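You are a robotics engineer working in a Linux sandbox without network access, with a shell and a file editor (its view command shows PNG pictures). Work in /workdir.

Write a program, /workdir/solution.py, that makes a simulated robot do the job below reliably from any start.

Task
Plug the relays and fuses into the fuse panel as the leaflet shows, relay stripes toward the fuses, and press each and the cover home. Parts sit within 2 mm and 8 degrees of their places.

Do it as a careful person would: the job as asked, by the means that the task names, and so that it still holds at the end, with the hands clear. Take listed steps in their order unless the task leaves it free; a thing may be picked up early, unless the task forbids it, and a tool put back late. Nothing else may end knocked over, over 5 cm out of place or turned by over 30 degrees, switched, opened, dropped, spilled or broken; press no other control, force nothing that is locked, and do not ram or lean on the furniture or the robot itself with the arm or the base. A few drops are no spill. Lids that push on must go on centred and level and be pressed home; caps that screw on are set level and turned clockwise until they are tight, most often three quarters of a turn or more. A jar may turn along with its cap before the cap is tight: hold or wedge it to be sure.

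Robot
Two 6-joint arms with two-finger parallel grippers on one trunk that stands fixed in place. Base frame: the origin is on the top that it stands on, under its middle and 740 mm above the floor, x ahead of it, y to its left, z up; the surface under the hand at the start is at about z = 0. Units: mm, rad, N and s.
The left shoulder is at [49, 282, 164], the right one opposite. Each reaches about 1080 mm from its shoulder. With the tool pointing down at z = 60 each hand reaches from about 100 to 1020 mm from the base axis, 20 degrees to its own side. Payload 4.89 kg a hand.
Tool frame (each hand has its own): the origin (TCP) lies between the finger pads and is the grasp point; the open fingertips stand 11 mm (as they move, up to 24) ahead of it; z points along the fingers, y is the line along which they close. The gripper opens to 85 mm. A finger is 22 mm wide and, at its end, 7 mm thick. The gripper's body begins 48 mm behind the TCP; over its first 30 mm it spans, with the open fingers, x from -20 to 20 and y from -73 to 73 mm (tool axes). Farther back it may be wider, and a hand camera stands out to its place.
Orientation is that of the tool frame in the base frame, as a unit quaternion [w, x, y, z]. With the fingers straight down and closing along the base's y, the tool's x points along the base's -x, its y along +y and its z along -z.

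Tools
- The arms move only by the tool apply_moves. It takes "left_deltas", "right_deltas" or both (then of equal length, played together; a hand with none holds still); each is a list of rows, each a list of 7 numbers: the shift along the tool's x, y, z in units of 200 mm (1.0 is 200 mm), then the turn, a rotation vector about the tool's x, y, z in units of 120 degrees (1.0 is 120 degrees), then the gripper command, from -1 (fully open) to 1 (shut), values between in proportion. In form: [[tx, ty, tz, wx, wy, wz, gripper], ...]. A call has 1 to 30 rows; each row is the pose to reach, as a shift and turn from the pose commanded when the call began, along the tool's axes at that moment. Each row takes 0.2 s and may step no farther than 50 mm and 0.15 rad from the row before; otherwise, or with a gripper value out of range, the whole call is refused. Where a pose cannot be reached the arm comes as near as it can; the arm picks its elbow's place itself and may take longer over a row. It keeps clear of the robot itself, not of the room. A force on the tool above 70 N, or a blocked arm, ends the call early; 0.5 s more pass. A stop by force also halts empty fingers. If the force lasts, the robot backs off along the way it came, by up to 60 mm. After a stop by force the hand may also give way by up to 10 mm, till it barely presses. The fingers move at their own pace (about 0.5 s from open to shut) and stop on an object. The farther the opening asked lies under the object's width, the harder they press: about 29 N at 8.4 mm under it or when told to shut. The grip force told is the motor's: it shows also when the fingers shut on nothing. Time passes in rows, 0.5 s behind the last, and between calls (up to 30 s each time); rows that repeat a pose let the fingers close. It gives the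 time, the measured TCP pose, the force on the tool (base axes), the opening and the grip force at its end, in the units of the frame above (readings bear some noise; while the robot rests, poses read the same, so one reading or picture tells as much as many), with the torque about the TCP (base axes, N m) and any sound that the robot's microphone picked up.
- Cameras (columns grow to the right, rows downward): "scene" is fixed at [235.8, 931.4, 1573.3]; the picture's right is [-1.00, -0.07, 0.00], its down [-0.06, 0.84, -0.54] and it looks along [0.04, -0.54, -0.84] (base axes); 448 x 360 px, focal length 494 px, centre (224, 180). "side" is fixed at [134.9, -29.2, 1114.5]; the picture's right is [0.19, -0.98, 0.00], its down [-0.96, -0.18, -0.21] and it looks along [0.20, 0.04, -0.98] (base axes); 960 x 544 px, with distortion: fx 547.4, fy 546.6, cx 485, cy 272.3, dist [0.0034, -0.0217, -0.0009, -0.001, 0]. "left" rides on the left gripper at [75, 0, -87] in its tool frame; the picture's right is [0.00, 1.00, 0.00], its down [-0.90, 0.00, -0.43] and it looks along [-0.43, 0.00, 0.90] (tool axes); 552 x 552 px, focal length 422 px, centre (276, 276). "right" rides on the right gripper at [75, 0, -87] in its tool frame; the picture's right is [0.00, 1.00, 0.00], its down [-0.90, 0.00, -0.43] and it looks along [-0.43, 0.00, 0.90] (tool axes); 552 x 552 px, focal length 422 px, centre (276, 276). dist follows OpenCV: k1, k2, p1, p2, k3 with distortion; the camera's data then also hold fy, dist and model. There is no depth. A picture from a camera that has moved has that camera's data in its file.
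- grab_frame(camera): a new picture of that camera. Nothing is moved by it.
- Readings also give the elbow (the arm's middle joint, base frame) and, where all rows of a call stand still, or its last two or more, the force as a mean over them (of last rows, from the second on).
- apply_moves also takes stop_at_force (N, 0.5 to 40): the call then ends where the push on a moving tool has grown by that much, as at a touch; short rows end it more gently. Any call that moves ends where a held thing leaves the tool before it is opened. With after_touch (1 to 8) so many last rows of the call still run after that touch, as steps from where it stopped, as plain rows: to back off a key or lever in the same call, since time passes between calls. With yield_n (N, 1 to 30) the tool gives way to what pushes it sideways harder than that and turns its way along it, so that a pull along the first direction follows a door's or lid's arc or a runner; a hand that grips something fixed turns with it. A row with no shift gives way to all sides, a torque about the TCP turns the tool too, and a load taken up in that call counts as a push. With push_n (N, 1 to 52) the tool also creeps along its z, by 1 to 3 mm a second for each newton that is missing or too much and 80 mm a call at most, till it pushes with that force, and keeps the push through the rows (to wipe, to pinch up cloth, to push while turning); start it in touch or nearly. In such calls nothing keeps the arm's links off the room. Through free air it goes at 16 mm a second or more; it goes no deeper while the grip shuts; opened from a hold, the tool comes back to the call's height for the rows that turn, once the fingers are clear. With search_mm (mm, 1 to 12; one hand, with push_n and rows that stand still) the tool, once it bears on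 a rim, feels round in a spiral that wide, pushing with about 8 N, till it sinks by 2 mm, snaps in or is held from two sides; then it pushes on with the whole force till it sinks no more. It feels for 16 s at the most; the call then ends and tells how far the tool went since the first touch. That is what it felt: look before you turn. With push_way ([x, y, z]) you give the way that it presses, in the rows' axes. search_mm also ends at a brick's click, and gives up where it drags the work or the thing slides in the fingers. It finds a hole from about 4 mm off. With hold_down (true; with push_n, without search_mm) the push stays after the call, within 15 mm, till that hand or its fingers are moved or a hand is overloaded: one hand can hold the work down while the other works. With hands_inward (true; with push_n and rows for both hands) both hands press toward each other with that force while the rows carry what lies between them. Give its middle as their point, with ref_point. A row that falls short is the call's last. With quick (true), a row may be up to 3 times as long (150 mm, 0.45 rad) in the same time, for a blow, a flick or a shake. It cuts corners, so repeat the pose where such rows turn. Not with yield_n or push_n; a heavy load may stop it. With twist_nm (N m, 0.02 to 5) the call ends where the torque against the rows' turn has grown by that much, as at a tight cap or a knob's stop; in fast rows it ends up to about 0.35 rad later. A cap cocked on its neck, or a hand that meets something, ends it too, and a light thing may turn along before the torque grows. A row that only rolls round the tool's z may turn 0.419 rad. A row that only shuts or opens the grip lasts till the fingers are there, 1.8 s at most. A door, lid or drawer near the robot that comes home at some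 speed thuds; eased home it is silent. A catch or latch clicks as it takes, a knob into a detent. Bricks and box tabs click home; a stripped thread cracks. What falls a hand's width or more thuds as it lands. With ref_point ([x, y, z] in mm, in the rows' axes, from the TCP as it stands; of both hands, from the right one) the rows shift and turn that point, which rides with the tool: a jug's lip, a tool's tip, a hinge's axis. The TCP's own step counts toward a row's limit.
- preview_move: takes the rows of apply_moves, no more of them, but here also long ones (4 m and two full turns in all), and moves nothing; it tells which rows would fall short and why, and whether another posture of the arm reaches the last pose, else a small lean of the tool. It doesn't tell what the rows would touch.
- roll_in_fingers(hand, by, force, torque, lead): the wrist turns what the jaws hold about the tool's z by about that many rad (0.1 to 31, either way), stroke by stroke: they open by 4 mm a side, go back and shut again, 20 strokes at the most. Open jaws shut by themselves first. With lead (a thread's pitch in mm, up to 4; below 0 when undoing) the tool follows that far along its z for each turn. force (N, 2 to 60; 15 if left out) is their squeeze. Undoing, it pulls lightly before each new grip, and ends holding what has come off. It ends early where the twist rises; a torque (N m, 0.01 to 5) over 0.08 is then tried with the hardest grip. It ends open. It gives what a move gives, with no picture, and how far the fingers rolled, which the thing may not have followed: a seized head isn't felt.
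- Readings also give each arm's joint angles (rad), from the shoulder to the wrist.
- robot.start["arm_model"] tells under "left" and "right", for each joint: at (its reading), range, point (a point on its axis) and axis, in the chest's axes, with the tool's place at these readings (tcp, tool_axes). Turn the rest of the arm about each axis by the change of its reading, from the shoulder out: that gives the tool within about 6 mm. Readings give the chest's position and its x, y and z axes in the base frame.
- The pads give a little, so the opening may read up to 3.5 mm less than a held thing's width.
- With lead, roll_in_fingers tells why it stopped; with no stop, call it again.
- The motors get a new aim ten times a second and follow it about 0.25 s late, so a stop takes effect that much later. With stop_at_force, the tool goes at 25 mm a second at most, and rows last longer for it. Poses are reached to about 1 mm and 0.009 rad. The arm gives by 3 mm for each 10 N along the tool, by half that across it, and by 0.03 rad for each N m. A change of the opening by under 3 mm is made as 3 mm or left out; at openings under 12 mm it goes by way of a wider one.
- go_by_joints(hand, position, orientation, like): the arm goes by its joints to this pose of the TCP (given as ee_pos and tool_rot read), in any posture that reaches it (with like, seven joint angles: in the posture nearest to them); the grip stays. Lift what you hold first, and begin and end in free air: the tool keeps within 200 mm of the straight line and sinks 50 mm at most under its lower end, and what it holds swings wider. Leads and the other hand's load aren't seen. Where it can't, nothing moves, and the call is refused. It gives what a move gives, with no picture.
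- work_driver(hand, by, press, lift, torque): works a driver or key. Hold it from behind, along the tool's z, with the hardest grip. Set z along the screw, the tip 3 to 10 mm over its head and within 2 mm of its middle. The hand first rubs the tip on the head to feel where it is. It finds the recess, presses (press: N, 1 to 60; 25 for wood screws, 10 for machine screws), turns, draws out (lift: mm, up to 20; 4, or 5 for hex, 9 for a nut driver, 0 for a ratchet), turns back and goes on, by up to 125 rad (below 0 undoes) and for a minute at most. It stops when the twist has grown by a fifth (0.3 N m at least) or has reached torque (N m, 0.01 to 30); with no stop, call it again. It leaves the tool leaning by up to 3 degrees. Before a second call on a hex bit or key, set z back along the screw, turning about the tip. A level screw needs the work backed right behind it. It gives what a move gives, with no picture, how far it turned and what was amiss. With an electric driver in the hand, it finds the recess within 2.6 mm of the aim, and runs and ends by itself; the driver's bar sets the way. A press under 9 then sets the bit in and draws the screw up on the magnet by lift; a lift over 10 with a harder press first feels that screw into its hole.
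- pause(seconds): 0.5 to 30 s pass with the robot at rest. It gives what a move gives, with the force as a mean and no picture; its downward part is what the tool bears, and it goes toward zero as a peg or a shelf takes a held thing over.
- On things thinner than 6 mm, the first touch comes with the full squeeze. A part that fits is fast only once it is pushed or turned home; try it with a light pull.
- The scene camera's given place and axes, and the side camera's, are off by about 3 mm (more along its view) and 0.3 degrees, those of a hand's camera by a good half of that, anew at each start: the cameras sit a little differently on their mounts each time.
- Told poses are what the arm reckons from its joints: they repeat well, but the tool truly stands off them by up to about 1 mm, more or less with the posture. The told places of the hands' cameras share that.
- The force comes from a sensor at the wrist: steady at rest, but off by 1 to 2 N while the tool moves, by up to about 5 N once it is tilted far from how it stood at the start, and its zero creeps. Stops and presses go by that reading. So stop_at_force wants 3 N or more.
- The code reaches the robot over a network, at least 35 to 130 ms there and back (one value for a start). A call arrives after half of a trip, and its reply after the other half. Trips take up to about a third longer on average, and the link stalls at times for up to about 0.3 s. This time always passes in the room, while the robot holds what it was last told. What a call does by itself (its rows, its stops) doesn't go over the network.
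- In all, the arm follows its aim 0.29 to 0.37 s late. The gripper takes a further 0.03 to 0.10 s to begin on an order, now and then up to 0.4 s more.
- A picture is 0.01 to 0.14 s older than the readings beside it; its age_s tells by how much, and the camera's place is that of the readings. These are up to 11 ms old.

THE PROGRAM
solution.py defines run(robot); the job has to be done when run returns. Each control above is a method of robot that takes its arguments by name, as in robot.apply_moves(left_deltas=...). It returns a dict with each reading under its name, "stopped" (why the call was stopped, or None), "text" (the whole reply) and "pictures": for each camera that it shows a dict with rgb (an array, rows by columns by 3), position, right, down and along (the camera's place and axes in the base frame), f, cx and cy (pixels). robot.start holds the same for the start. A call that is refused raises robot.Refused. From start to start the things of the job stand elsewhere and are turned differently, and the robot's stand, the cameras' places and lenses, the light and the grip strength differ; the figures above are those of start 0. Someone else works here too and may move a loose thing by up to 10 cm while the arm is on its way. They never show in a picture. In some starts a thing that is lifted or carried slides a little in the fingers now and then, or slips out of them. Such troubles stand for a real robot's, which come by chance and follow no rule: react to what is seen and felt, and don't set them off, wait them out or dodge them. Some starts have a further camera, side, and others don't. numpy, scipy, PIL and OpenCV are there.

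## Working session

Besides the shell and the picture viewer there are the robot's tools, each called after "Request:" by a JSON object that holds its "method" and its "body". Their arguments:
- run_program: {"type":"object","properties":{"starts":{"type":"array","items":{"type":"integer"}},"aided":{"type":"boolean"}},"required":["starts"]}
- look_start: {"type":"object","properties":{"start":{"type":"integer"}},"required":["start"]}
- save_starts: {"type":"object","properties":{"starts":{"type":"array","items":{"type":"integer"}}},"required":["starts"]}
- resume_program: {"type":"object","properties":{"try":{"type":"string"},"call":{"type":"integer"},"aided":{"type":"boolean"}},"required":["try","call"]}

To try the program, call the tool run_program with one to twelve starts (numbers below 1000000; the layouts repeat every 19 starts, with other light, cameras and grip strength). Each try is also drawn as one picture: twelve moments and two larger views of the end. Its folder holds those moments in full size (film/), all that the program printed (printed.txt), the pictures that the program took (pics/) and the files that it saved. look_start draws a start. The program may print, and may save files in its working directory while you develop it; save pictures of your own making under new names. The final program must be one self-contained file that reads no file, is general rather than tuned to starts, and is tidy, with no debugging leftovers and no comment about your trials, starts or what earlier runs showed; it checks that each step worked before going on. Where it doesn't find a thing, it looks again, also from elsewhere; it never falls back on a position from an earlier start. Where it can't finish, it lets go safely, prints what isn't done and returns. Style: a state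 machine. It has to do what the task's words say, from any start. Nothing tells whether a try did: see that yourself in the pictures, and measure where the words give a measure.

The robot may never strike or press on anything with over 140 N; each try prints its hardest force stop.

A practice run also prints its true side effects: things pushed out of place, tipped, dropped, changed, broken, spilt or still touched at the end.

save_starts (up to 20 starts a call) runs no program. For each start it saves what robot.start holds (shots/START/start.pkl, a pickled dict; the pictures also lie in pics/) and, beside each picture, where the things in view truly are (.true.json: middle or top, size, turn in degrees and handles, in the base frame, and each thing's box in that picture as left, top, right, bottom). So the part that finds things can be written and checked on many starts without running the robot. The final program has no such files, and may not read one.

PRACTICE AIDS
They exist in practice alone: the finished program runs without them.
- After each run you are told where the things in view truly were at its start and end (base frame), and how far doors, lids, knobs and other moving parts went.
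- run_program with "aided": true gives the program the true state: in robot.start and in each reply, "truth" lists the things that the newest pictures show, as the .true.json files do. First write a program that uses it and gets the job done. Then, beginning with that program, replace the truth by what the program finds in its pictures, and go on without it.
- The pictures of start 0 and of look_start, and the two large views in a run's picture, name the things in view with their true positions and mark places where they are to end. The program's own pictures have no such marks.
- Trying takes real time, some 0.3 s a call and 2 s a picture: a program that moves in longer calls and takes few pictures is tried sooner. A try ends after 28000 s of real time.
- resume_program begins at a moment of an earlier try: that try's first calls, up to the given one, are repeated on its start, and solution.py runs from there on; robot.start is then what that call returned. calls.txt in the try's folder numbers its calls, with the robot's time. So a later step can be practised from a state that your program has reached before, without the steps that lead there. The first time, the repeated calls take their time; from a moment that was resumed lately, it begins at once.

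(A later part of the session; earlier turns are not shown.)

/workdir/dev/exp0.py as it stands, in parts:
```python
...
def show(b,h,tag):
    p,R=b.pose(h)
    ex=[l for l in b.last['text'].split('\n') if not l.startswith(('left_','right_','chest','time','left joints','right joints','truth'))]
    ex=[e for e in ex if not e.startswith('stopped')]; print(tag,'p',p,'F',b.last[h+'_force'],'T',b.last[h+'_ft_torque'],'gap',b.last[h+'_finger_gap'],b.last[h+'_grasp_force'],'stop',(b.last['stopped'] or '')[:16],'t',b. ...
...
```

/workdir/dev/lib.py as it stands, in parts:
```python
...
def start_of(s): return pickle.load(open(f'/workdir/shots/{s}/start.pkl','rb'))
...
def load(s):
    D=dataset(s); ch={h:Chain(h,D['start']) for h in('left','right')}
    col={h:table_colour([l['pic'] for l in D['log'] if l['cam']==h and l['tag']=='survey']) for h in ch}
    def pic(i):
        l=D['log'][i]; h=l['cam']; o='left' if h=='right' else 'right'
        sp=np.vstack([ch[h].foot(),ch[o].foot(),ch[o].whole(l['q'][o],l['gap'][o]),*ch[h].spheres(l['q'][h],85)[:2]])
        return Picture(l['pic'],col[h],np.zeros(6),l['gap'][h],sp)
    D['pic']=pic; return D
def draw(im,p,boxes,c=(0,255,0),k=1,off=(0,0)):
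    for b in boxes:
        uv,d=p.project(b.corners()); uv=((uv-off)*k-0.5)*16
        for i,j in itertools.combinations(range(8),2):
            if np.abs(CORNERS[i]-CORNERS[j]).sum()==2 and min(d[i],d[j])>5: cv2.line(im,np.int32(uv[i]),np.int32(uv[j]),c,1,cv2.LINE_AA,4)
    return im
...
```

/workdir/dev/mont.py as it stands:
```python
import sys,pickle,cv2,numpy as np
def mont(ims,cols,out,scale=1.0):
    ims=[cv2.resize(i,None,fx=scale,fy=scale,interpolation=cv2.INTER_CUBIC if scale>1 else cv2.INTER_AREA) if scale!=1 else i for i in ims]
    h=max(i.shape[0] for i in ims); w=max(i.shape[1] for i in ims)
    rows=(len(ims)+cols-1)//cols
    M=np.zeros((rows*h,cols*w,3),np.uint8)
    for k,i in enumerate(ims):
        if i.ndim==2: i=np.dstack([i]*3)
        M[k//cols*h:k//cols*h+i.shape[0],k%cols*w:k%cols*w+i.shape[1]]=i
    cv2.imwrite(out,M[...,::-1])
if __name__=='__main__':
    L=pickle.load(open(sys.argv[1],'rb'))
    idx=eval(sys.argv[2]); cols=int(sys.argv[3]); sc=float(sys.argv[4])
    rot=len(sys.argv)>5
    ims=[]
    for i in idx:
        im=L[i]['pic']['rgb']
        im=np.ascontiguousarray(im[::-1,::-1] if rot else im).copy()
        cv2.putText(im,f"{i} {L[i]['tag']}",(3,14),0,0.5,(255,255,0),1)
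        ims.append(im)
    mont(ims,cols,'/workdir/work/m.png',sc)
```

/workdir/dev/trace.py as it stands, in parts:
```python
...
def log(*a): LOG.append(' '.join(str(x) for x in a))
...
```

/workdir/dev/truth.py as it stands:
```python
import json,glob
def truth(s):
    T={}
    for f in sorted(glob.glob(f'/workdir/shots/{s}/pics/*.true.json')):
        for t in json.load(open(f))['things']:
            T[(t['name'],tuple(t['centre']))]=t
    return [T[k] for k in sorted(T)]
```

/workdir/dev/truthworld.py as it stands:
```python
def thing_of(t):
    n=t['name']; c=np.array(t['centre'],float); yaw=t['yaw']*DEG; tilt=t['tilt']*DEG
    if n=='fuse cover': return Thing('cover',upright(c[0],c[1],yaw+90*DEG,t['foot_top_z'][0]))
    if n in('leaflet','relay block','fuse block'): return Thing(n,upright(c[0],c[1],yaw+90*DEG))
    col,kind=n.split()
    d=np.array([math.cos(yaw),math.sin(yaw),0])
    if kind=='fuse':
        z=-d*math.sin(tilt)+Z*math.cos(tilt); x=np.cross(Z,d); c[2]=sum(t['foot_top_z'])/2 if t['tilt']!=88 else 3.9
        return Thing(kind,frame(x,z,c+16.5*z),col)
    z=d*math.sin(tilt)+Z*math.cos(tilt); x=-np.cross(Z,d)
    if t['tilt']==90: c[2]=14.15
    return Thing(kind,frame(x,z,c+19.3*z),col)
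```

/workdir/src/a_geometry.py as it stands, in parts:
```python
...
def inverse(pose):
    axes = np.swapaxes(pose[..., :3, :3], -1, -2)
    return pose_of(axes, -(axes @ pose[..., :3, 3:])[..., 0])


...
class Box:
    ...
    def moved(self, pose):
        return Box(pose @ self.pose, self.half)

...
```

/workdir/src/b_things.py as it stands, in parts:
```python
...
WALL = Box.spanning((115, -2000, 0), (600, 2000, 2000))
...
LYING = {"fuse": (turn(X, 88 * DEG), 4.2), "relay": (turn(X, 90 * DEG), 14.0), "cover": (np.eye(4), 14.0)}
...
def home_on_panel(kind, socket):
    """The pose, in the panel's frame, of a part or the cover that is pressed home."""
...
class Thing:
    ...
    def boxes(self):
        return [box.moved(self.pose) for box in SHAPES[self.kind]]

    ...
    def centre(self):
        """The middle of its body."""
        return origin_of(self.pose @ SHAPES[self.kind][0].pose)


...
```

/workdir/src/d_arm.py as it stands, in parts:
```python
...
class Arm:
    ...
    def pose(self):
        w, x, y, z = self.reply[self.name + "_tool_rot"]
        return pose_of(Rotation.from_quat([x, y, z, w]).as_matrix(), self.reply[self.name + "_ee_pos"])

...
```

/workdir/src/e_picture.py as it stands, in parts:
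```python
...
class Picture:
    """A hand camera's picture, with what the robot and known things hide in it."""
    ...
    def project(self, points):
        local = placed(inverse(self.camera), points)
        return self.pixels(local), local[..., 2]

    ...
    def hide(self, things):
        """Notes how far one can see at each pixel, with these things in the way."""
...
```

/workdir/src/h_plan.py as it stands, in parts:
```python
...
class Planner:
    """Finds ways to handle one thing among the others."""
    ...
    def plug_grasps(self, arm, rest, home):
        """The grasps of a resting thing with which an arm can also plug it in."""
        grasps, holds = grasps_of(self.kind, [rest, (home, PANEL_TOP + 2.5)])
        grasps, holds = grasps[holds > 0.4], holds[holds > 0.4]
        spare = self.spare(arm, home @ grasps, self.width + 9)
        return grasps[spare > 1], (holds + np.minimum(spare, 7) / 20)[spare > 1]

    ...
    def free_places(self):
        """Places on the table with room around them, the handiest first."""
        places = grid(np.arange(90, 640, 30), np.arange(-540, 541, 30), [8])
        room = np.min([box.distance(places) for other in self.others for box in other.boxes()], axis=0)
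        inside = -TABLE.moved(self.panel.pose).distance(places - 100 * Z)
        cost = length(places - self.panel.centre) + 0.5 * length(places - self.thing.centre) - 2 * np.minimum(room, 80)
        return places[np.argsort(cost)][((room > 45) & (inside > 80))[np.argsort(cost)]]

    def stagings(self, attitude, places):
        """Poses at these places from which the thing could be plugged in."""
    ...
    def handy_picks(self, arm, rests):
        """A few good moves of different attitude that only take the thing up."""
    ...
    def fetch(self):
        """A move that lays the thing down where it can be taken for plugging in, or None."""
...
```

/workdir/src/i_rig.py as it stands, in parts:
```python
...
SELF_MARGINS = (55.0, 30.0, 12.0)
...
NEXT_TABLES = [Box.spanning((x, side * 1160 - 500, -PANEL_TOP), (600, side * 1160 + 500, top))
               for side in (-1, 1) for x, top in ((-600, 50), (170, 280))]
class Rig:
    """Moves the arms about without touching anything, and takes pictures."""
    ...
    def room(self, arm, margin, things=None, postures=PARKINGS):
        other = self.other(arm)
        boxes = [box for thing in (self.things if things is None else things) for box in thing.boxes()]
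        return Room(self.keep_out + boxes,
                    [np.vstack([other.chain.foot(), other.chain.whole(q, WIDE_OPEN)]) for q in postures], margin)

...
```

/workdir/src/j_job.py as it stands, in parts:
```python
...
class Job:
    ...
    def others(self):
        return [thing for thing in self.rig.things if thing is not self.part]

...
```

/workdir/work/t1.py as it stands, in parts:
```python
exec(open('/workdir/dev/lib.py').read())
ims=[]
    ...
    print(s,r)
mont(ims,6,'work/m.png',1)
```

```bash
cd /workdir; cat > dev/show.sh <<'E'
#!/bin/bash
# show.sh run step [max lines]
awk -v s="$2" '/^[A-Z_]+ [0-9]+ /{on=($2==s)} on' runs/$1/log.txt | grep -v -E "^(PLAN|APPROACH|PICK|CARRY) " | cut -c1-${W:-170} | sed 's/  */ /g' | sed -n "${3:-1,60}p"
E
chmod +x dev/show.sh; dev/show.sh 015_start3 2; echo; dev/show.sh 015_start3 3 1,34;  echo; dev/show.sh 015_start8 0 1,36
```

```text
LOCATE 2 ('relay', 'blue') #131 t320 r165
 examine pic 36 [218.3 -11.9 14. ] z [ 8. -6. 0.] ev 0.80 False
 examine pic 37 [218.2 -11.7 14. ] z [ 8. -6. 0.] ev 0.76 True
 move right plug lean 30 open 44.0 merit 0.82 to [354.1 -62.7 53.6]
 refit pic 38 [-0.5 -0.1 0. ] 0.6deg ev 0.73
PLUG_IN 2 #146 t353 r180
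 #148 r [354.2 -82.9 57.9] F [-3.5 0.7 -1.6] gap 28.1 8 stop off [0.1 0.7 8.2]
 #149 r [354.3 -83.1 57.5] F [-1.8 1. -3.5] gap 28.1 8 stop off [0.1 0.4 8. ]
 #150 r [354.1 -83.1 56.4] F [-3.8 -3.2 -0.8] gap 28.1 13 stop off [0.1 0.5 6.7]
 #153 r [354.1 -82.2 59.9] F [-2.9 1. 0.1] gap 28.1 8 stop off [-0.1 1.4 9.9]
 #156 r [353.8 -85.3 60.9] F [-3. 0.7 0.1] gap 28.1 8 stop off [-0.2 -1.7 11.1]
 #159 r [355.9 -83.3 60.7] F [-2.4 -0.3 -1.6] gap 28.1 8 stop off [ 1.7 0.3 11. ]
 #162 r [352.7 -83.7 60. ] F [-2.1 1.3 -1.5] gap 28.1 8 stop off [-1.3 -0.1 10.2]
 #165 r [354. -80.5 60.7] F [-3. 0.2 -0.6] gap 28.1 8 stop off [-0.2 3.1 11. ]
 #168 r [354.4 -85.6 60.9] F [-3.3 0.9 -1.6] gap 28.1 8 stop off [ 0.4 -2. 11.1]
 #171 r [354.4 -82.7 58.7] F [-6.2 -1.1 -0.1] gap 28.1 8 stop off [0.2 0.9 8.8]
 #172 r [354.3 -82.7 58.7] F [-3.6 -0.4 -0.6] gap 28.1 8 stop off [0. 0.9 8.9]
 #175 r [353.3 -85.2 60.6] F [-2.4 0.3 -0.9] gap 28.1 8 stop off [-0.8 -1.6 10.9]
 #178 r [352.4 -82.2 60.5] F [-2.5 0. -1.2] gap 28.1 8 stop off [-1.6 1.4 10.9]
 #181 r [355.8 -85.8 60.9] F [-2.6 0. -0.7] gap 28.1 8 stop off [ 1.7 -2.2 11. ]
 #184 r [353.9 -79.5 60.7] F [-2.5 -0.8 -0.8] gap 28.1 8 stop off [-0.2 4.1 11. ]
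 #187 r [354.4 -86.8 61.1] F [-2.5 0.6 -0.1] gap 28.1 8 stop off [ 0.3 -3.2 11.2]
SET_DOWN 2 #191 t424 r218
 #193 r [226.1 -17.8 34.7] F [-1.6 -0.1 1.3] gap 28.1 4 stop 
LOCATE 2 ('relay', 'blue') #195 t431 r221
 examine pic 41 [217.3 -12.7 14. ] z [ 8. -6. 0.] ev 0.83 False
 examine pic 42 [217.6 -12.2 14. ] z [ 8. -6. 0.] ev 0.78 True
 move right plug lean 50 open 37.0 merit 0.62 to [354.1 -62.7 53.6]
 refit pic 43 [ 0.8 -0.4 0. ] 0.1deg ev 0.74
PLUG_IN 2 #210 t466 r237
 #212 r [354.3 -81.6 59. ] F [-1.8 0.3 -2. ] gap 28.1 8 stop off [0.2 0.4 5.7]
 #213 r [354.3 -81.3 58.8] F [-1.6 1.1 -1.2] gap 28.1 8 stop off [0.2 0.7 5.3]
 #214 r [354.5 -81.7 58. ] F [-1.5 -0.4 -1.3] gap 28.1 13 stop off [0.4 0.3 4.7]
PRESS 2 #216 t477 r242
 #220 r [354.3 -62.4 76.8] F [ 0.6 -0.9 1.8] gap 0.0 28 stop heard: snap
 refit pic 45 [ 0.1 -0.7 0. ] 0.3deg ev 0.75

LOCATE 3 ('relay', 'blue') #223 t490 r248
 examine pic 46 [358.1 17.6 13.8] z [ -0. 0. -10.] ev 0.43 False
 examine pic 47 [353.1 8. 4.8] z [ 0. -4. -9.] ev 0.39 False
 examine pic 48 [358.7 -4.7 9.8] z [ 0. -6. -8.] ev 0.33 False
 examine pic 49 [341.2 -14.3 17. ] z [ 7. 1. -7.] ev 0.41 False
LOCATE 3 ('relay', 'blue') #233 t519 r267
 examine pic 50 [295.3 -99.2 39.8] z [ -0. 0. -10.] ev 0.44 False
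 examine pic 51 [300.2 -95.6 8.6] z [ 0. -0. -10.] ev 0.57 False
 examine pic 52 [304.1 -96.3 8.6] z [ 0. -0. -10.] ev 0.58 False
 examine pic 53 [299.8 -96.4 8.6] z [ -0. -0. -10.] ev 0.57 False
SURVEY 3 #243 t551 r288
 stock 18 [('relay block', 319, 174), ('fuse block', 320, -385), ('orange fuse', 495, -177), ('blue fuse', 492, -395), ('orange fuse', 456, -318), ('yellow fuse', 379,
LOCATE 3 ('relay', 'blue') #274 t615 r324
 examine pic 68 [341.1 26.7 13.8] z [ 0. -0. -10.] ev 0.39 False
 examine pic 69 [351.4 33.8 13.8] z [ -0. -0. -10.] ev 0.52 False
 examine pic 70 [351.2 33.8 13.8] z [ -0. -0. -10.] ev 0.60 False
 examine pic 71 [351.3 33.8 13.8] z [ -0. -0. -10.] ev 0.63 False
 move right fetch lean 45 open 44.0 merit 0.60 to [156.9 78. 14. ]
 refit pic 72 [ 1.3 -1.3 0. ] 0.2deg ev 0.34
LOCATE 3 ('relay', 'blue') #288 t674 r356
 examine pic 73 [354.8 37.3 5.3] z [ 1. 1. -10.] ev 0.54 False
 examine pic 74 [352.5 34. 13.8] z [ -0. -0. -10.] ev 0.45 False
 examine pic 75 [351. 33.8 13.8] z [ -0. 0. -10.] ev 0.51 False
 examine pic 76 [351.2 33.9 13.8] z [ 0. -0. -10.] ev 0.56 False
 move right fetch lean 45 open 44.0 merit 0.60 to [156.9 78. 14. ]
 refit pic 77 [ 1.5 -1.1 0. ] 0.2deg ev 0.34
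LOCATE 3 ('relay', 'blue') #300 t716 r385
 examine pic 78 [354.1 37.4 6.4] z [ 0. 1. -10.] ev 0.52 False
 examine pic 79 [352.1 34.2 13.8] z [ 0. 0. -10.] ev 0.47 False
 examine pic 80 [351.6 33.8 14.3] z [ -0. -0. -10.] ev 0.56 False
 examine pic 81 [351.2 33.7 14.1] z [ -0. -0. -10.] ev 0.57 False
 move right fetch lean 47 open 44.0 merit 0.61 to [156.9 78. 14. ]
 refit pic 82 [ 0.7 -1.2 0. ] 0.9deg ev 0.33
LOCATE 3 ('relay', 'blue') #313 t760 r413

START 0 #0 t0 r0
FIND_PANEL 0 #4 t11 r3
 stock 18 
MEASURE_PANEL 0 #33 t70 r61
LOCATE 0 ('relay', 'black') #55 t158 r91
 examine pic 22 [101.2 309.7 14. ] z [-4. -9. 0.] ev 0.69 True
 examine pic 23 [102.3 309.8 14. ] z [-4. -9. -0.] ev 0.66 True
 move left drag lean 52 open 0.0 merit 0.00 to [ 66.2 245.5 14. ]
 refit pic 24 [ 0.4 -0.1 0. ] 0.1deg ev 0.73
DRAG 0 #68 t204 r109
 #70 l [103.5 298.1 50.3] F [-1.4 0.1 0.9] gap 0.0 3.5 stop 
 #71 l [ 73.9 248.1 50. ] F [-0.1 2.3 4.1] gap 0.0 5 
LOCATE 0 ('relay', 'black') #72 t215 r114
 examine pic 25 [ 72. 259.5 14. ] z [-5. -9. 0.] ev 0.79 False
 examine pic 26 [ 71.9 259.6 14. ] z [-5. -9. 0.] ev 0.69 True
 move left plug lean 35 open 44.0 merit 0.99 to [255.4 36.2 53.6]
 refit pic 27 [1.8 0.1 0. ] 0.2deg ev 0.71
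 #89 l [164.4 245.1 203.4] F [-0.3 0.3 -1.1] gap 0.0 stopped in row 6 (left hand): the held thing left the tool; the commanded pose is now the measured one 
 go FAILED left [255.5 16.7 91. ] at [164.4 245.1 203.4]
SURVEY 0 #90 t266 r135
 stock 18 [('fuse block', 220, -333), ('relay block', 180, 220), ('yellow fuse', 217, -226), ('blue fuse', 230, -509), ('green fuse', 394, -262), ('orange fuse', 299, 
LOCATE 0 ('relay', 'black') #119 t327 r171
 examine pic 42 [ -4. 296.3 14. ] z [-6. 8. 0.] ev 0.75 False
 examine pic 43 [ -3.9 296.2 14. ] z [-6. 8. 0.] ev 0.67 True
 move left drag lean 52 open 0.0 merit 0.00 to [ -2.3 289.9 14. ]
 refit pic 44 [-0.7 -0.5 0. ] 2.1deg ev 0.64
DRAG 0 #132 t386 r192
 #134 l [-10.5 285.1 48.7] F [-0.4 0.4 0.4] gap 0.0 3.5 stop 
 #135 l [ -0.8 268.6 48.4] F [-1.4 2.3 4.8] gap 0.0 5 
LOCATE 0 ('relay', 'black') #136 t394 r196
 examine pic 45 [ 5.3 280.2 14. ] z [-6. 8. 0.] ev 0.74 False
 examine pic 46 [ 6.9 279. 12.2] z [-1. 1. 10.] ev 0.68 False
 examine pic 47 [ 5.4 279.8 14. ] z [-6. 8. 0.] ev 0.68 True
 move right drag lean 36 open 0.0 merit 0.00 to [ 7.1 273.5 14. ]
 refit pic 48 [0.3 0.1 0. ] 0.3deg ev 0.72
DRAG 0 #156 t467 r230
```

```bash
cd /workdir; cat >> dev/lib.py <<'E'
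def shots(run):
    S=pickle.load(open(f'/workdir/runs/{run}/shots.pkl','rb'))
    cols={s['cam']:s['colour'] for s in S if s['colour'] is not None}
    def pic(i,hide=True):
        s=S[i]; p=dict(s['pic']); p['rgb']=cv2.imdecode(p['jpg'],1)
        P=Picture(p,cols[s['cam']],s['err'],s['gap'],s['spheres'])
        if hide: P.hide([Thing(*t) for t in s['things']])
        return P
    return S,pic
E
cat > dev/pics.py <<'E'
exec(open('/workdir/dev/lib.py').read())
# pics.py size cols run:i,j,k ...   crops around the believed part
W=int(sys.argv[1]); ims=[]
for a in sys.argv[3:]:
    run,idx=a.split(':'); S,pic=shots(run)
    for i in eval(f'[{idx}]'):
        s=S[i]; p=pic(i,False); t=Thing(*s['part']) if s['part'] else None
        if s['state']=='CARRY': t.pose=s['pose']@inverse(s['grasp'])
        uv=p.project(t.centre[None])[0][0] if t and W<552 else np.array([276.,276]); uv=np.clip(uv,W/2,552-W/2)
        im=np.uint8(255*(cv2.getRectSubPix(p.rgb,(W,W),tuple(map(float,uv-0.5)))/255.)**0.75)
        if t: draw(im,p,t.boxes(),off=uv-W/2)
        cv2.putText(im,f"{run[-2:]}:{i} {s['state']}",(2,12),0,0.4,(255,255,0)); ims.append(im)
mont(ims,int(sys.argv[2]),'work/m.png',1 if W<552 else 0.65)
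E
OMP_NUM_THREADS=1 python3 dev/pics.py 250 6 015_start3:39,44,46,47,69,70,71,72,50 015_start8:27 015_start0:25,30;  dev/show.sh 015_start8 0 37,200 | grep -E "move" | head -14; dev/show.sh 015_start0 1 | head -14;  dev/show.sh 015_start1 1 | head -24
```

```text
 move left drag lean 36 open 0.0 merit 0.00 to [ 17.1 256.6 14. ]
 move left drag lean 18 open 0.0 merit 0.00 to [ 26.5 240.4 14. ]
 move left drag lean 18 open 0.0 merit 0.00 to [ 34.6 226.2 14. ]
 move right drag lean 0 open 0.0 merit 0.00 to [ 35.3 224.6 14. ]
 move right drag lean 18 open 0.0 merit 0.00 to [ 45.2 207.8 14. ]
 move right drag lean 18 open 0.0 merit 0.00 to [ 55.1 190.5 14. ]
 move right drag lean 18 open 0.0 merit 0.00 to [104.4 104.8 14. ]
 move right drag lean 18 open 0.0 merit 0.00 to [122.5 106. 13.5]
 move right drag lean 18 open 0.0 merit 0.00 to [141. 102.4 13.5]
 move right drag lean 18 open 0.0 merit 0.00 to [121.7 109.3 13.5]
 move right drag lean 18 open 0.0 merit 0.00 to [142. 102.8 14. ]
 move right drag lean 18 open 0.0 merit 0.00 to [107.4 108.7 13.5]
LOCATE 1 ('relay', 'black') #81 t212 r112
 examine pic 27 [250.1 -16.3 14. ] z [ 9. -4. 0.] ev 0.77 False
 examine pic 28 [250.6 -14.8 14. ] z [ 9. -4. 0.] ev 0.70 True
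 move right plug lean 30 open 44.0 merit 1.37 to [403.9 -59.5 53.6]
 refit pic 29 [-2. 1.1 0. ] 0.7deg ev 0.13
LOCATE 1 ('relay', 'black') #92 t247 r126
 examine pic 30 [243.9 -16.5 23.6] z [ 6. 8. -1.] ev 0.07 False
LOCATE 1 ('relay', 'black') #94 t251 r130
 examine pic 31 [168.6 -56. 14. ] z [ 9. -5. 0.] ev 0.77 False
 examine pic 32 [168.3 -55.7 14. ] z [ 9. -5. 0.] ev 0.73 True
 move left plug lean 55 open 44.0 merit 1.40 to [404.7 -58.3 53.6]
 refit pic 33 [-0.6 -0.1 0. ] 0.8deg ev 0.76
PLUG_IN 1 #112 t305 r151
 #114 l [404.7 -68.3 62.1] F [ 0.5 -0.7 -2.9] gap 28.1 8 stop off [-0. -0.5 5.6]
LOCATE 1 ('relay', 'black') #111 t278 r145
 examine pic 30 [206.5 413. 14. ] z [-6. -8. 0.] ev 0.71 False
 examine pic 31 [206.2 413.1 14. ] z [-6. -8. 0.] ev 0.69 False
 examine pic 32 [206.3 413.3 14. ] z [-5. -8. 0.] ev 0.68 False
 examine pic 33 [206.1 413. 13.7] z [ 0. 0. 10.] ev 0.62 True
 move right fetch lean 60 open 44.0 merit 0.36 to [372. 246.9 14. ]
 refit pic 34 [ 0.1 0.1 -0. ] 0.2deg ev 0.67
LOCATE 1 ('relay', 'black') #130 t328 r171
 examine pic 35 [203. 411.6 13.1] z [-5. -9. -1.] ev 0.75 False
 examine pic 36 [203.9 410.6 14. ] z [-5. -9. 0.] ev 0.68 False
 examine pic 37 [203.9 410.6 14. ] z [-5. -9. 0.] ev 0.68 False
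 examine pic 38 [203.6 410.5 13.7] z [ 0. 0. 10.] ev 0.61 True
 move left plug lean 35 open 44.0 merit 1.36 to [405.4 40.4 53.6]
 refit pic 39 [-0.9 -0.3 -0. ] 0.0deg ev 0.61
LOCATE 1 ('relay', 'black') #149 t376 r197
 examine pic 40 [199.6 393.9 21.2] z [-7. -7. -2.] ev 0.50 False
 examine pic 41 [190. 389.3 14. ] z [-5. -9. 0.] ev 0.66 True
 move left drag lean 52 open 0.0 merit 0.00 to [119.1 300.6 14. ]
 refit pic 42 [-1. 0.3 0. ] 2.2deg ev 0.70
DRAG 1 #157 t398 r209
 #159 l [197.3 380.9 51.8] F [2.6 0.1 3.4] gap 0.0 3.5 stop 
 #160 l [132.8 304.1 49.7] F [ 2.4 -0.6 2.9] gap 0.0 5 
LOCATE 1 ('relay', 'black') #161 t410 r214
 examine pic 43 [122.3 286.7 75.5] z [-2. -7. -6.] ev 0.24 False
```

View /workdir/work/m.png

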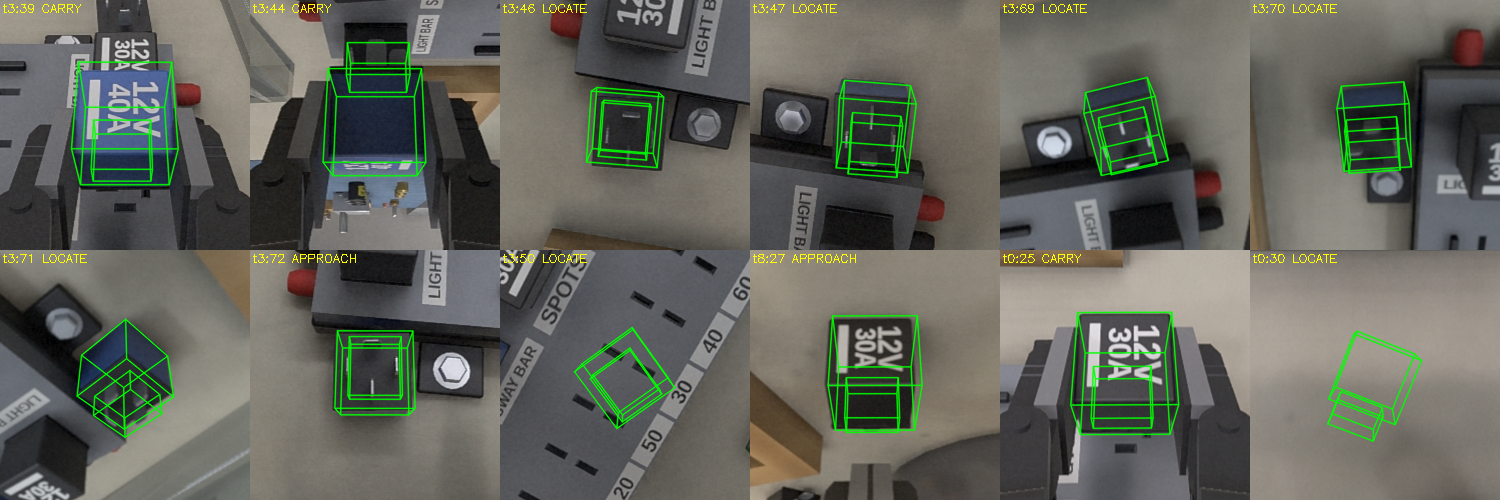

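```bash
cd /workdir; export OMP_NUM_THREADS=1; python3 dev/pics.py 200 7 015_start1:30,31,32,33,34,35,36,37,38,39,40,41,42,43; cat > work/t1.py <<'E'
exec(open('/workdir/dev/lib.py').read())
S,pic=shots('015_start8'); s=S[-1]
class R: start=start_of(8)
rig=Rig(R); others=[Thing(*t) for t in s['things']]; part=Thing(*s['part']); part.facing_known=True
panel=others[0]; rig.keep_out=[WALL.moved(others[1].pose)]+[b.moved(panel.pose) for b in NEXT_TABLES]
homes=[panel.pose@home_on_panel('relay',0)]
for m in SELF_MARGINS:
    P=Planner(part,others,homes,{a:rig.room(a,m,others) for a in rig.arms},[])
    att=LYING['relay']; pl=P.free_places()
    print(m,part.centre,part.pose[2,:3],'places',len(pl),'plug',[len(P.plug_grasps(a,P.rest,homes[0])[0]) for a in rig.arms],'stag',len(P.stagings(att,pl[:80])),'picks',[len(P.handy_picks(a,[P.rest])) for a in rig.arms],P.fetch() is not None)
E
python3 work/t1.py
```

```text
55.0 [150.47  91.82  13.5 ] [-1. -0.  0.] places 180 plug [3, 0] stag 60 picks [1, 3] False
30.0 [150.47  91.82  13.5 ] [-1. -0.  0.] places 180 plug [7, 0] stag 78 picks [5, 6] False
12.0 [150.47  91.82  13.5 ] [-1. -0.  0.] places 180 plug [19, 10] stag 93 picks [5, 6] True
```

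View /workdir/work/m.png

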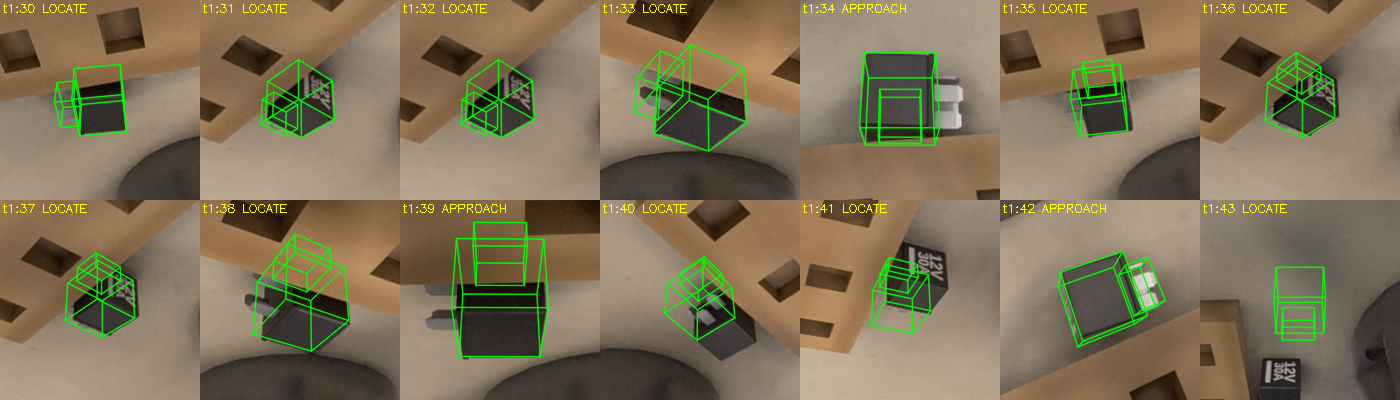

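```bash
cd /workdir; wc -l src/*.py; cat build.sh; cat src/a_*.py src/b_*.py
```

```text
  137 src/a_geometry.py
   97 src/b_things.py
  225 src/c_body.py
   80 src/d_arm.py
  180 src/e_picture.py
  145 src/f_fit.py
  265 src/g_find.py
  214 src/h_plan.py
  134 src/i_rig.py
  366 src/j_job.py
 1843 total
#!/bin/bash
# usage: build.sh [extra dev files]  -> solution.py
cd /workdir
cat src/[a-z]_*.py "$@" > solution.py
python3 -c "import ast;ast.parse(open('/workdir/solution.py').read())"
"""Plugs the relays and fuses into the fuse panel, presses each home and fits the cover.

Lengths are in mm, angles in rad, forces in N. Poses are 4 x 4 matrices in the base frame;
most helpers also take stacks of them.
"""
import enum
import itertools
import math
from dataclasses import dataclass, field

import cv2
import numpy as np
from scipy import ndimage
from scipy.optimize import least_squares
from scipy.spatial.transform import Rotation

# --------------------------------------------------------------------------------------
# Geometry
# --------------------------------------------------------------------------------------

X, Y, Z = np.eye(3)
DEG = math.pi / 180
CORNERS = np.array(list(itertools.product((-1.0, 1.0), repeat=3)))


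def length(v):
    return np.linalg.norm(v, axis=-1)


def unit(v):
    return v / np.maximum(length(v), 1e-9)[..., None]


def dot(a, b):
    return np.sum(a * b, axis=-1)


def pose_of(axes=np.eye(3), origin=(0.0, 0.0, 0.0)):
    axes, origin = np.asarray(axes, float), np.asarray(origin, float)
    pose = np.zeros(np.broadcast_shapes(axes.shape[:-2], origin.shape[:-1]) + (4, 4))
    pose[..., :3, :3], pose[..., :3, 3], pose[..., 3, 3] = axes, origin, 1.0
    return pose


def shift(offset):
    return pose_of(origin=offset)


def turn(axis, angle=1.0):
    """The turn about an axis through the origin, by the angle times the axis' length."""
    vector = np.asarray(angle, float)[..., None] * axis
    axes = Rotation.from_rotvec(vector.reshape(-1, 3)).as_matrix()
    return pose_of(axes.reshape(vector.shape + (3,)))


def turn_vector(pose):
    axes = pose[..., :3, :3]
    return Rotation.from_matrix(axes.reshape(-1, 3, 3)).as_rotvec().reshape(axes.shape[:-1])


def frame(x, z, origin=(0.0, 0.0, 0.0)):
    x, z = np.broadcast_arrays(x, z)
    return pose_of(np.stack([x, np.cross(z, x), z], axis=-1), origin)


def inverse(pose):
    axes = np.swapaxes(pose[..., :3, :3], -1, -2)
    return pose_of(axes, -(axes @ pose[..., :3, 3:])[..., 0])


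def placed(pose, points):
    """Points (n, 3) given in a frame, as seen from outside it."""
    return points @ np.swapaxes(pose[..., :3, :3], -1, -2) + pose[..., None, :3, 3]


def origin_of(pose):
    return pose[..., :3, 3]


def raised(pose, height):
    return shift(np.asarray(height, float)[..., None] * Z) @ pose


def upright(x, y, yaw, z=0.0):
    return shift(np.stack(np.broadcast_arrays(x, y, z), axis=-1)) @ turn(Z, yaw)


def heading(v):
    return np.arctan2(v[..., 1], v[..., 0])


def between(start, goal, shares):
    """Poses on the straight way from start to goal."""
    shares = np.asarray(shares, float)
    poses = start @ turn(turn_vector(inverse(start) @ goal), shares)
    poses[..., :3, 3] = origin_of(start) + shares[..., None] * (origin_of(goal) - origin_of(start))
    return poses


def apart(a, b):
    """The distance and the angle between two poses."""
    step = inverse(a) @ b
    return length(origin_of(step)), length(turn_vector(step))


def nudged(pose, twist):
    """The pose after a small shift and turn (six numbers) in its own axes."""
    twist = np.asarray(twist, float)
    return pose @ shift(twist[..., :3]) @ turn(twist[..., 3:])


def grid(*ranges):
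    return np.array(list(itertools.product(*ranges)), float)


@dataclass
class Box:
    pose: np.ndarray
    half: np.ndarray

    @classmethod
    def spanning(cls, low, high):
        low, high = np.array(low, float), np.array(high, float)
        return cls(shift((low + high) / 2), (high - low) / 2)

    def moved(self, pose):
        return Box(pose @ self.pose, self.half)

    def corners(self):
        return placed(self.pose, CORNERS * self.half)

    def distance(self, points):
        """How far points lie outside the box; below zero inside it."""
        excess = np.abs((points - origin_of(self.pose)) @ self.pose[:3, :3]) - self.half
        return length(np.maximum(excess, 0)) + np.minimum(excess.max(axis=-1), 0)


# --------------------------------------------------------------------------------------
# The things of the job
# --------------------------------------------------------------------------------------

# The panel's frame lies in its top face, x from the fuse row toward the relay row. A part's
# frame lies in the middle of its top face and is parallel to the panel's once it is plugged
# in. The other things have theirs on the table, under their middle. The table is given in the
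# panel's frame, the wall in the leaflet's.
PANEL_TOP = 26.0
PIN_LENGTH = 11.0
FUSE_ROW, FUSE_PITCH, FUSE_HEIGHT = -30.0, 27.0, 22.0
RELAY_ROW, RELAY_PITCH, RELAY_HEIGHT = 34.0, 48.0, 27.6
COVER_HEIGHT = 28.0
ON_LEAFLET = shift((-96, 0, 0)) @ turn(Y, -60 * DEG)
LEAFLET_BOARD = Box.spanning((0, -210, -2), (306, 210, 0)).moved(ON_LEAFLET)
TABLE = Box.spanning((-420, -610, -200), (430, 610, -PANEL_TOP))
WALL = Box.spanning((115, -2000, 0), (600, 2000, 2000))

SHAPES = {
    "fuse": [Box.spanning((-14.4, -4.2, -22), (14.4, 4.2, 0)),
             Box.spanning((-12.2, -1.5, -33), (12.2, 1.5, -22))],
    "relay": [Box.spanning((-14.15, -14.15, -27.6), (14.15, 14.15, 0)),
              Box.spanning((-11, -9, -38.6), (9, 9, -27.6))],
    "cover": [Box.spanning((-21, -114, 0), (21, 114, COVER_HEIGHT))],
    "panel": [Box.spanning((-64, -124, -PANEL_TOP), (58, 124, 0)),
              Box.spanning((-14, -142, -PANEL_TOP), (14, 142, -16)),
              Box.spanning((58, 76, -PANEL_TOP), (74, 100, 0))]
             + [Box.spanning((-45, y - 2.5, 0), (-15, y + 2.5, 8)) for y in (-109, 109)],
    "relay block": [Box.spanning((-60, -85, 0), (60, 85, 21))],
    "fuse block": [Box.spanning((-60, -78, 0), (60, 78, 21))],
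    "leaflet": [Box.spanning((0, -210, -150), (306, 210, 0)).moved(ON_LEAFLET),
                Box.spanning((-97, -212, 0), (97, 212, 3))],
}
# A part at rest: how it is turned, and how high the middle of its body is above the support.
LYING = {"fuse": (turn(X, 88 * DEG), 4.2), "relay": (turn(X, 90 * DEG), 14.0), "cover": (np.eye(4), 14.0)}
STANDING = {"fuse": [(turn(Y, 90 * DEG), 14.2), (turn(X, 180 * DEG), 11.0)],
            "relay": [(turn(X, 180 * DEG), 13.8)],
            "cover": []}

# The leaflet's steps in their order: kind, colour and socket, counted from the left.
STEPS = [("relay", "black", 0), ("relay", "black", 2), ("relay", "blue", 1), ("relay", "blue", 4),
         ("relay", "white", 3), ("fuse", "yellow", 1), ("fuse", "yellow", 6), ("fuse", "green", 0),
         ("fuse", "green", 3), ("fuse", "orange", 4), ("fuse", "orange", 7), ("fuse", "red", 2),
         ("fuse", "blue", 5)]


def home_on_panel(kind, socket):
    """The pose, in the panel's frame, of a part or the cover that is pressed home."""
    if kind == "fuse":
        return shift((FUSE_ROW, (3.5 - socket) * FUSE_PITCH, FUSE_HEIGHT))
    if kind == "relay":
        return shift((RELAY_ROW, (2 - socket) * RELAY_PITCH, RELAY_HEIGHT))
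    return shift((FUSE_ROW, 0, 0))


@dataclass(eq=False)
class Thing:
    kind: str
    pose: np.ndarray
    colour: str = ""
    facing_known: bool = False

    @property
    def name(self):
        return f"{self.colour} {self.kind}".strip()

    def boxes(self):
        return [box.moved(self.pose) for box in SHAPES[self.kind]]

    @property
    def centre(self):
        """The middle of its body."""
        return origin_of(self.pose @ SHAPES[self.kind][0].pose)


def at_rest(kind, attitude, x, y, yaw, floor=0.0):
    """Poses of a part that rests in an attitude with its middle over these places."""
    tilt, height = attitude
    return upright(x, y, yaw, floor + height) @ tilt @ inverse(SHAPES[kind][0].pose)


def floor_under(point, things):
    """The height of the flat top that lies under a point."""
    tops = [box.corners()[:, 2].max() for thing in things if thing.kind not in ("fuse", "relay", "leaflet")
            for box in thing.boxes()[:1] if box.distance(np.array([*point[:2], box.pose[2, 3]])) < 0]
    return max(tops, default=0.0)


def outline_points(kind):
    """Points on a thing's surface, in its frame, that stand for it in collision checks."""
    points = []
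    for box in SHAPES[kind]:
        ranges = [np.linspace(-h, h, 2 + int(h // 10)) for h in box.half]
        points.append(placed(box.pose, grid(*ranges)))
    return np.vstack(points)
```

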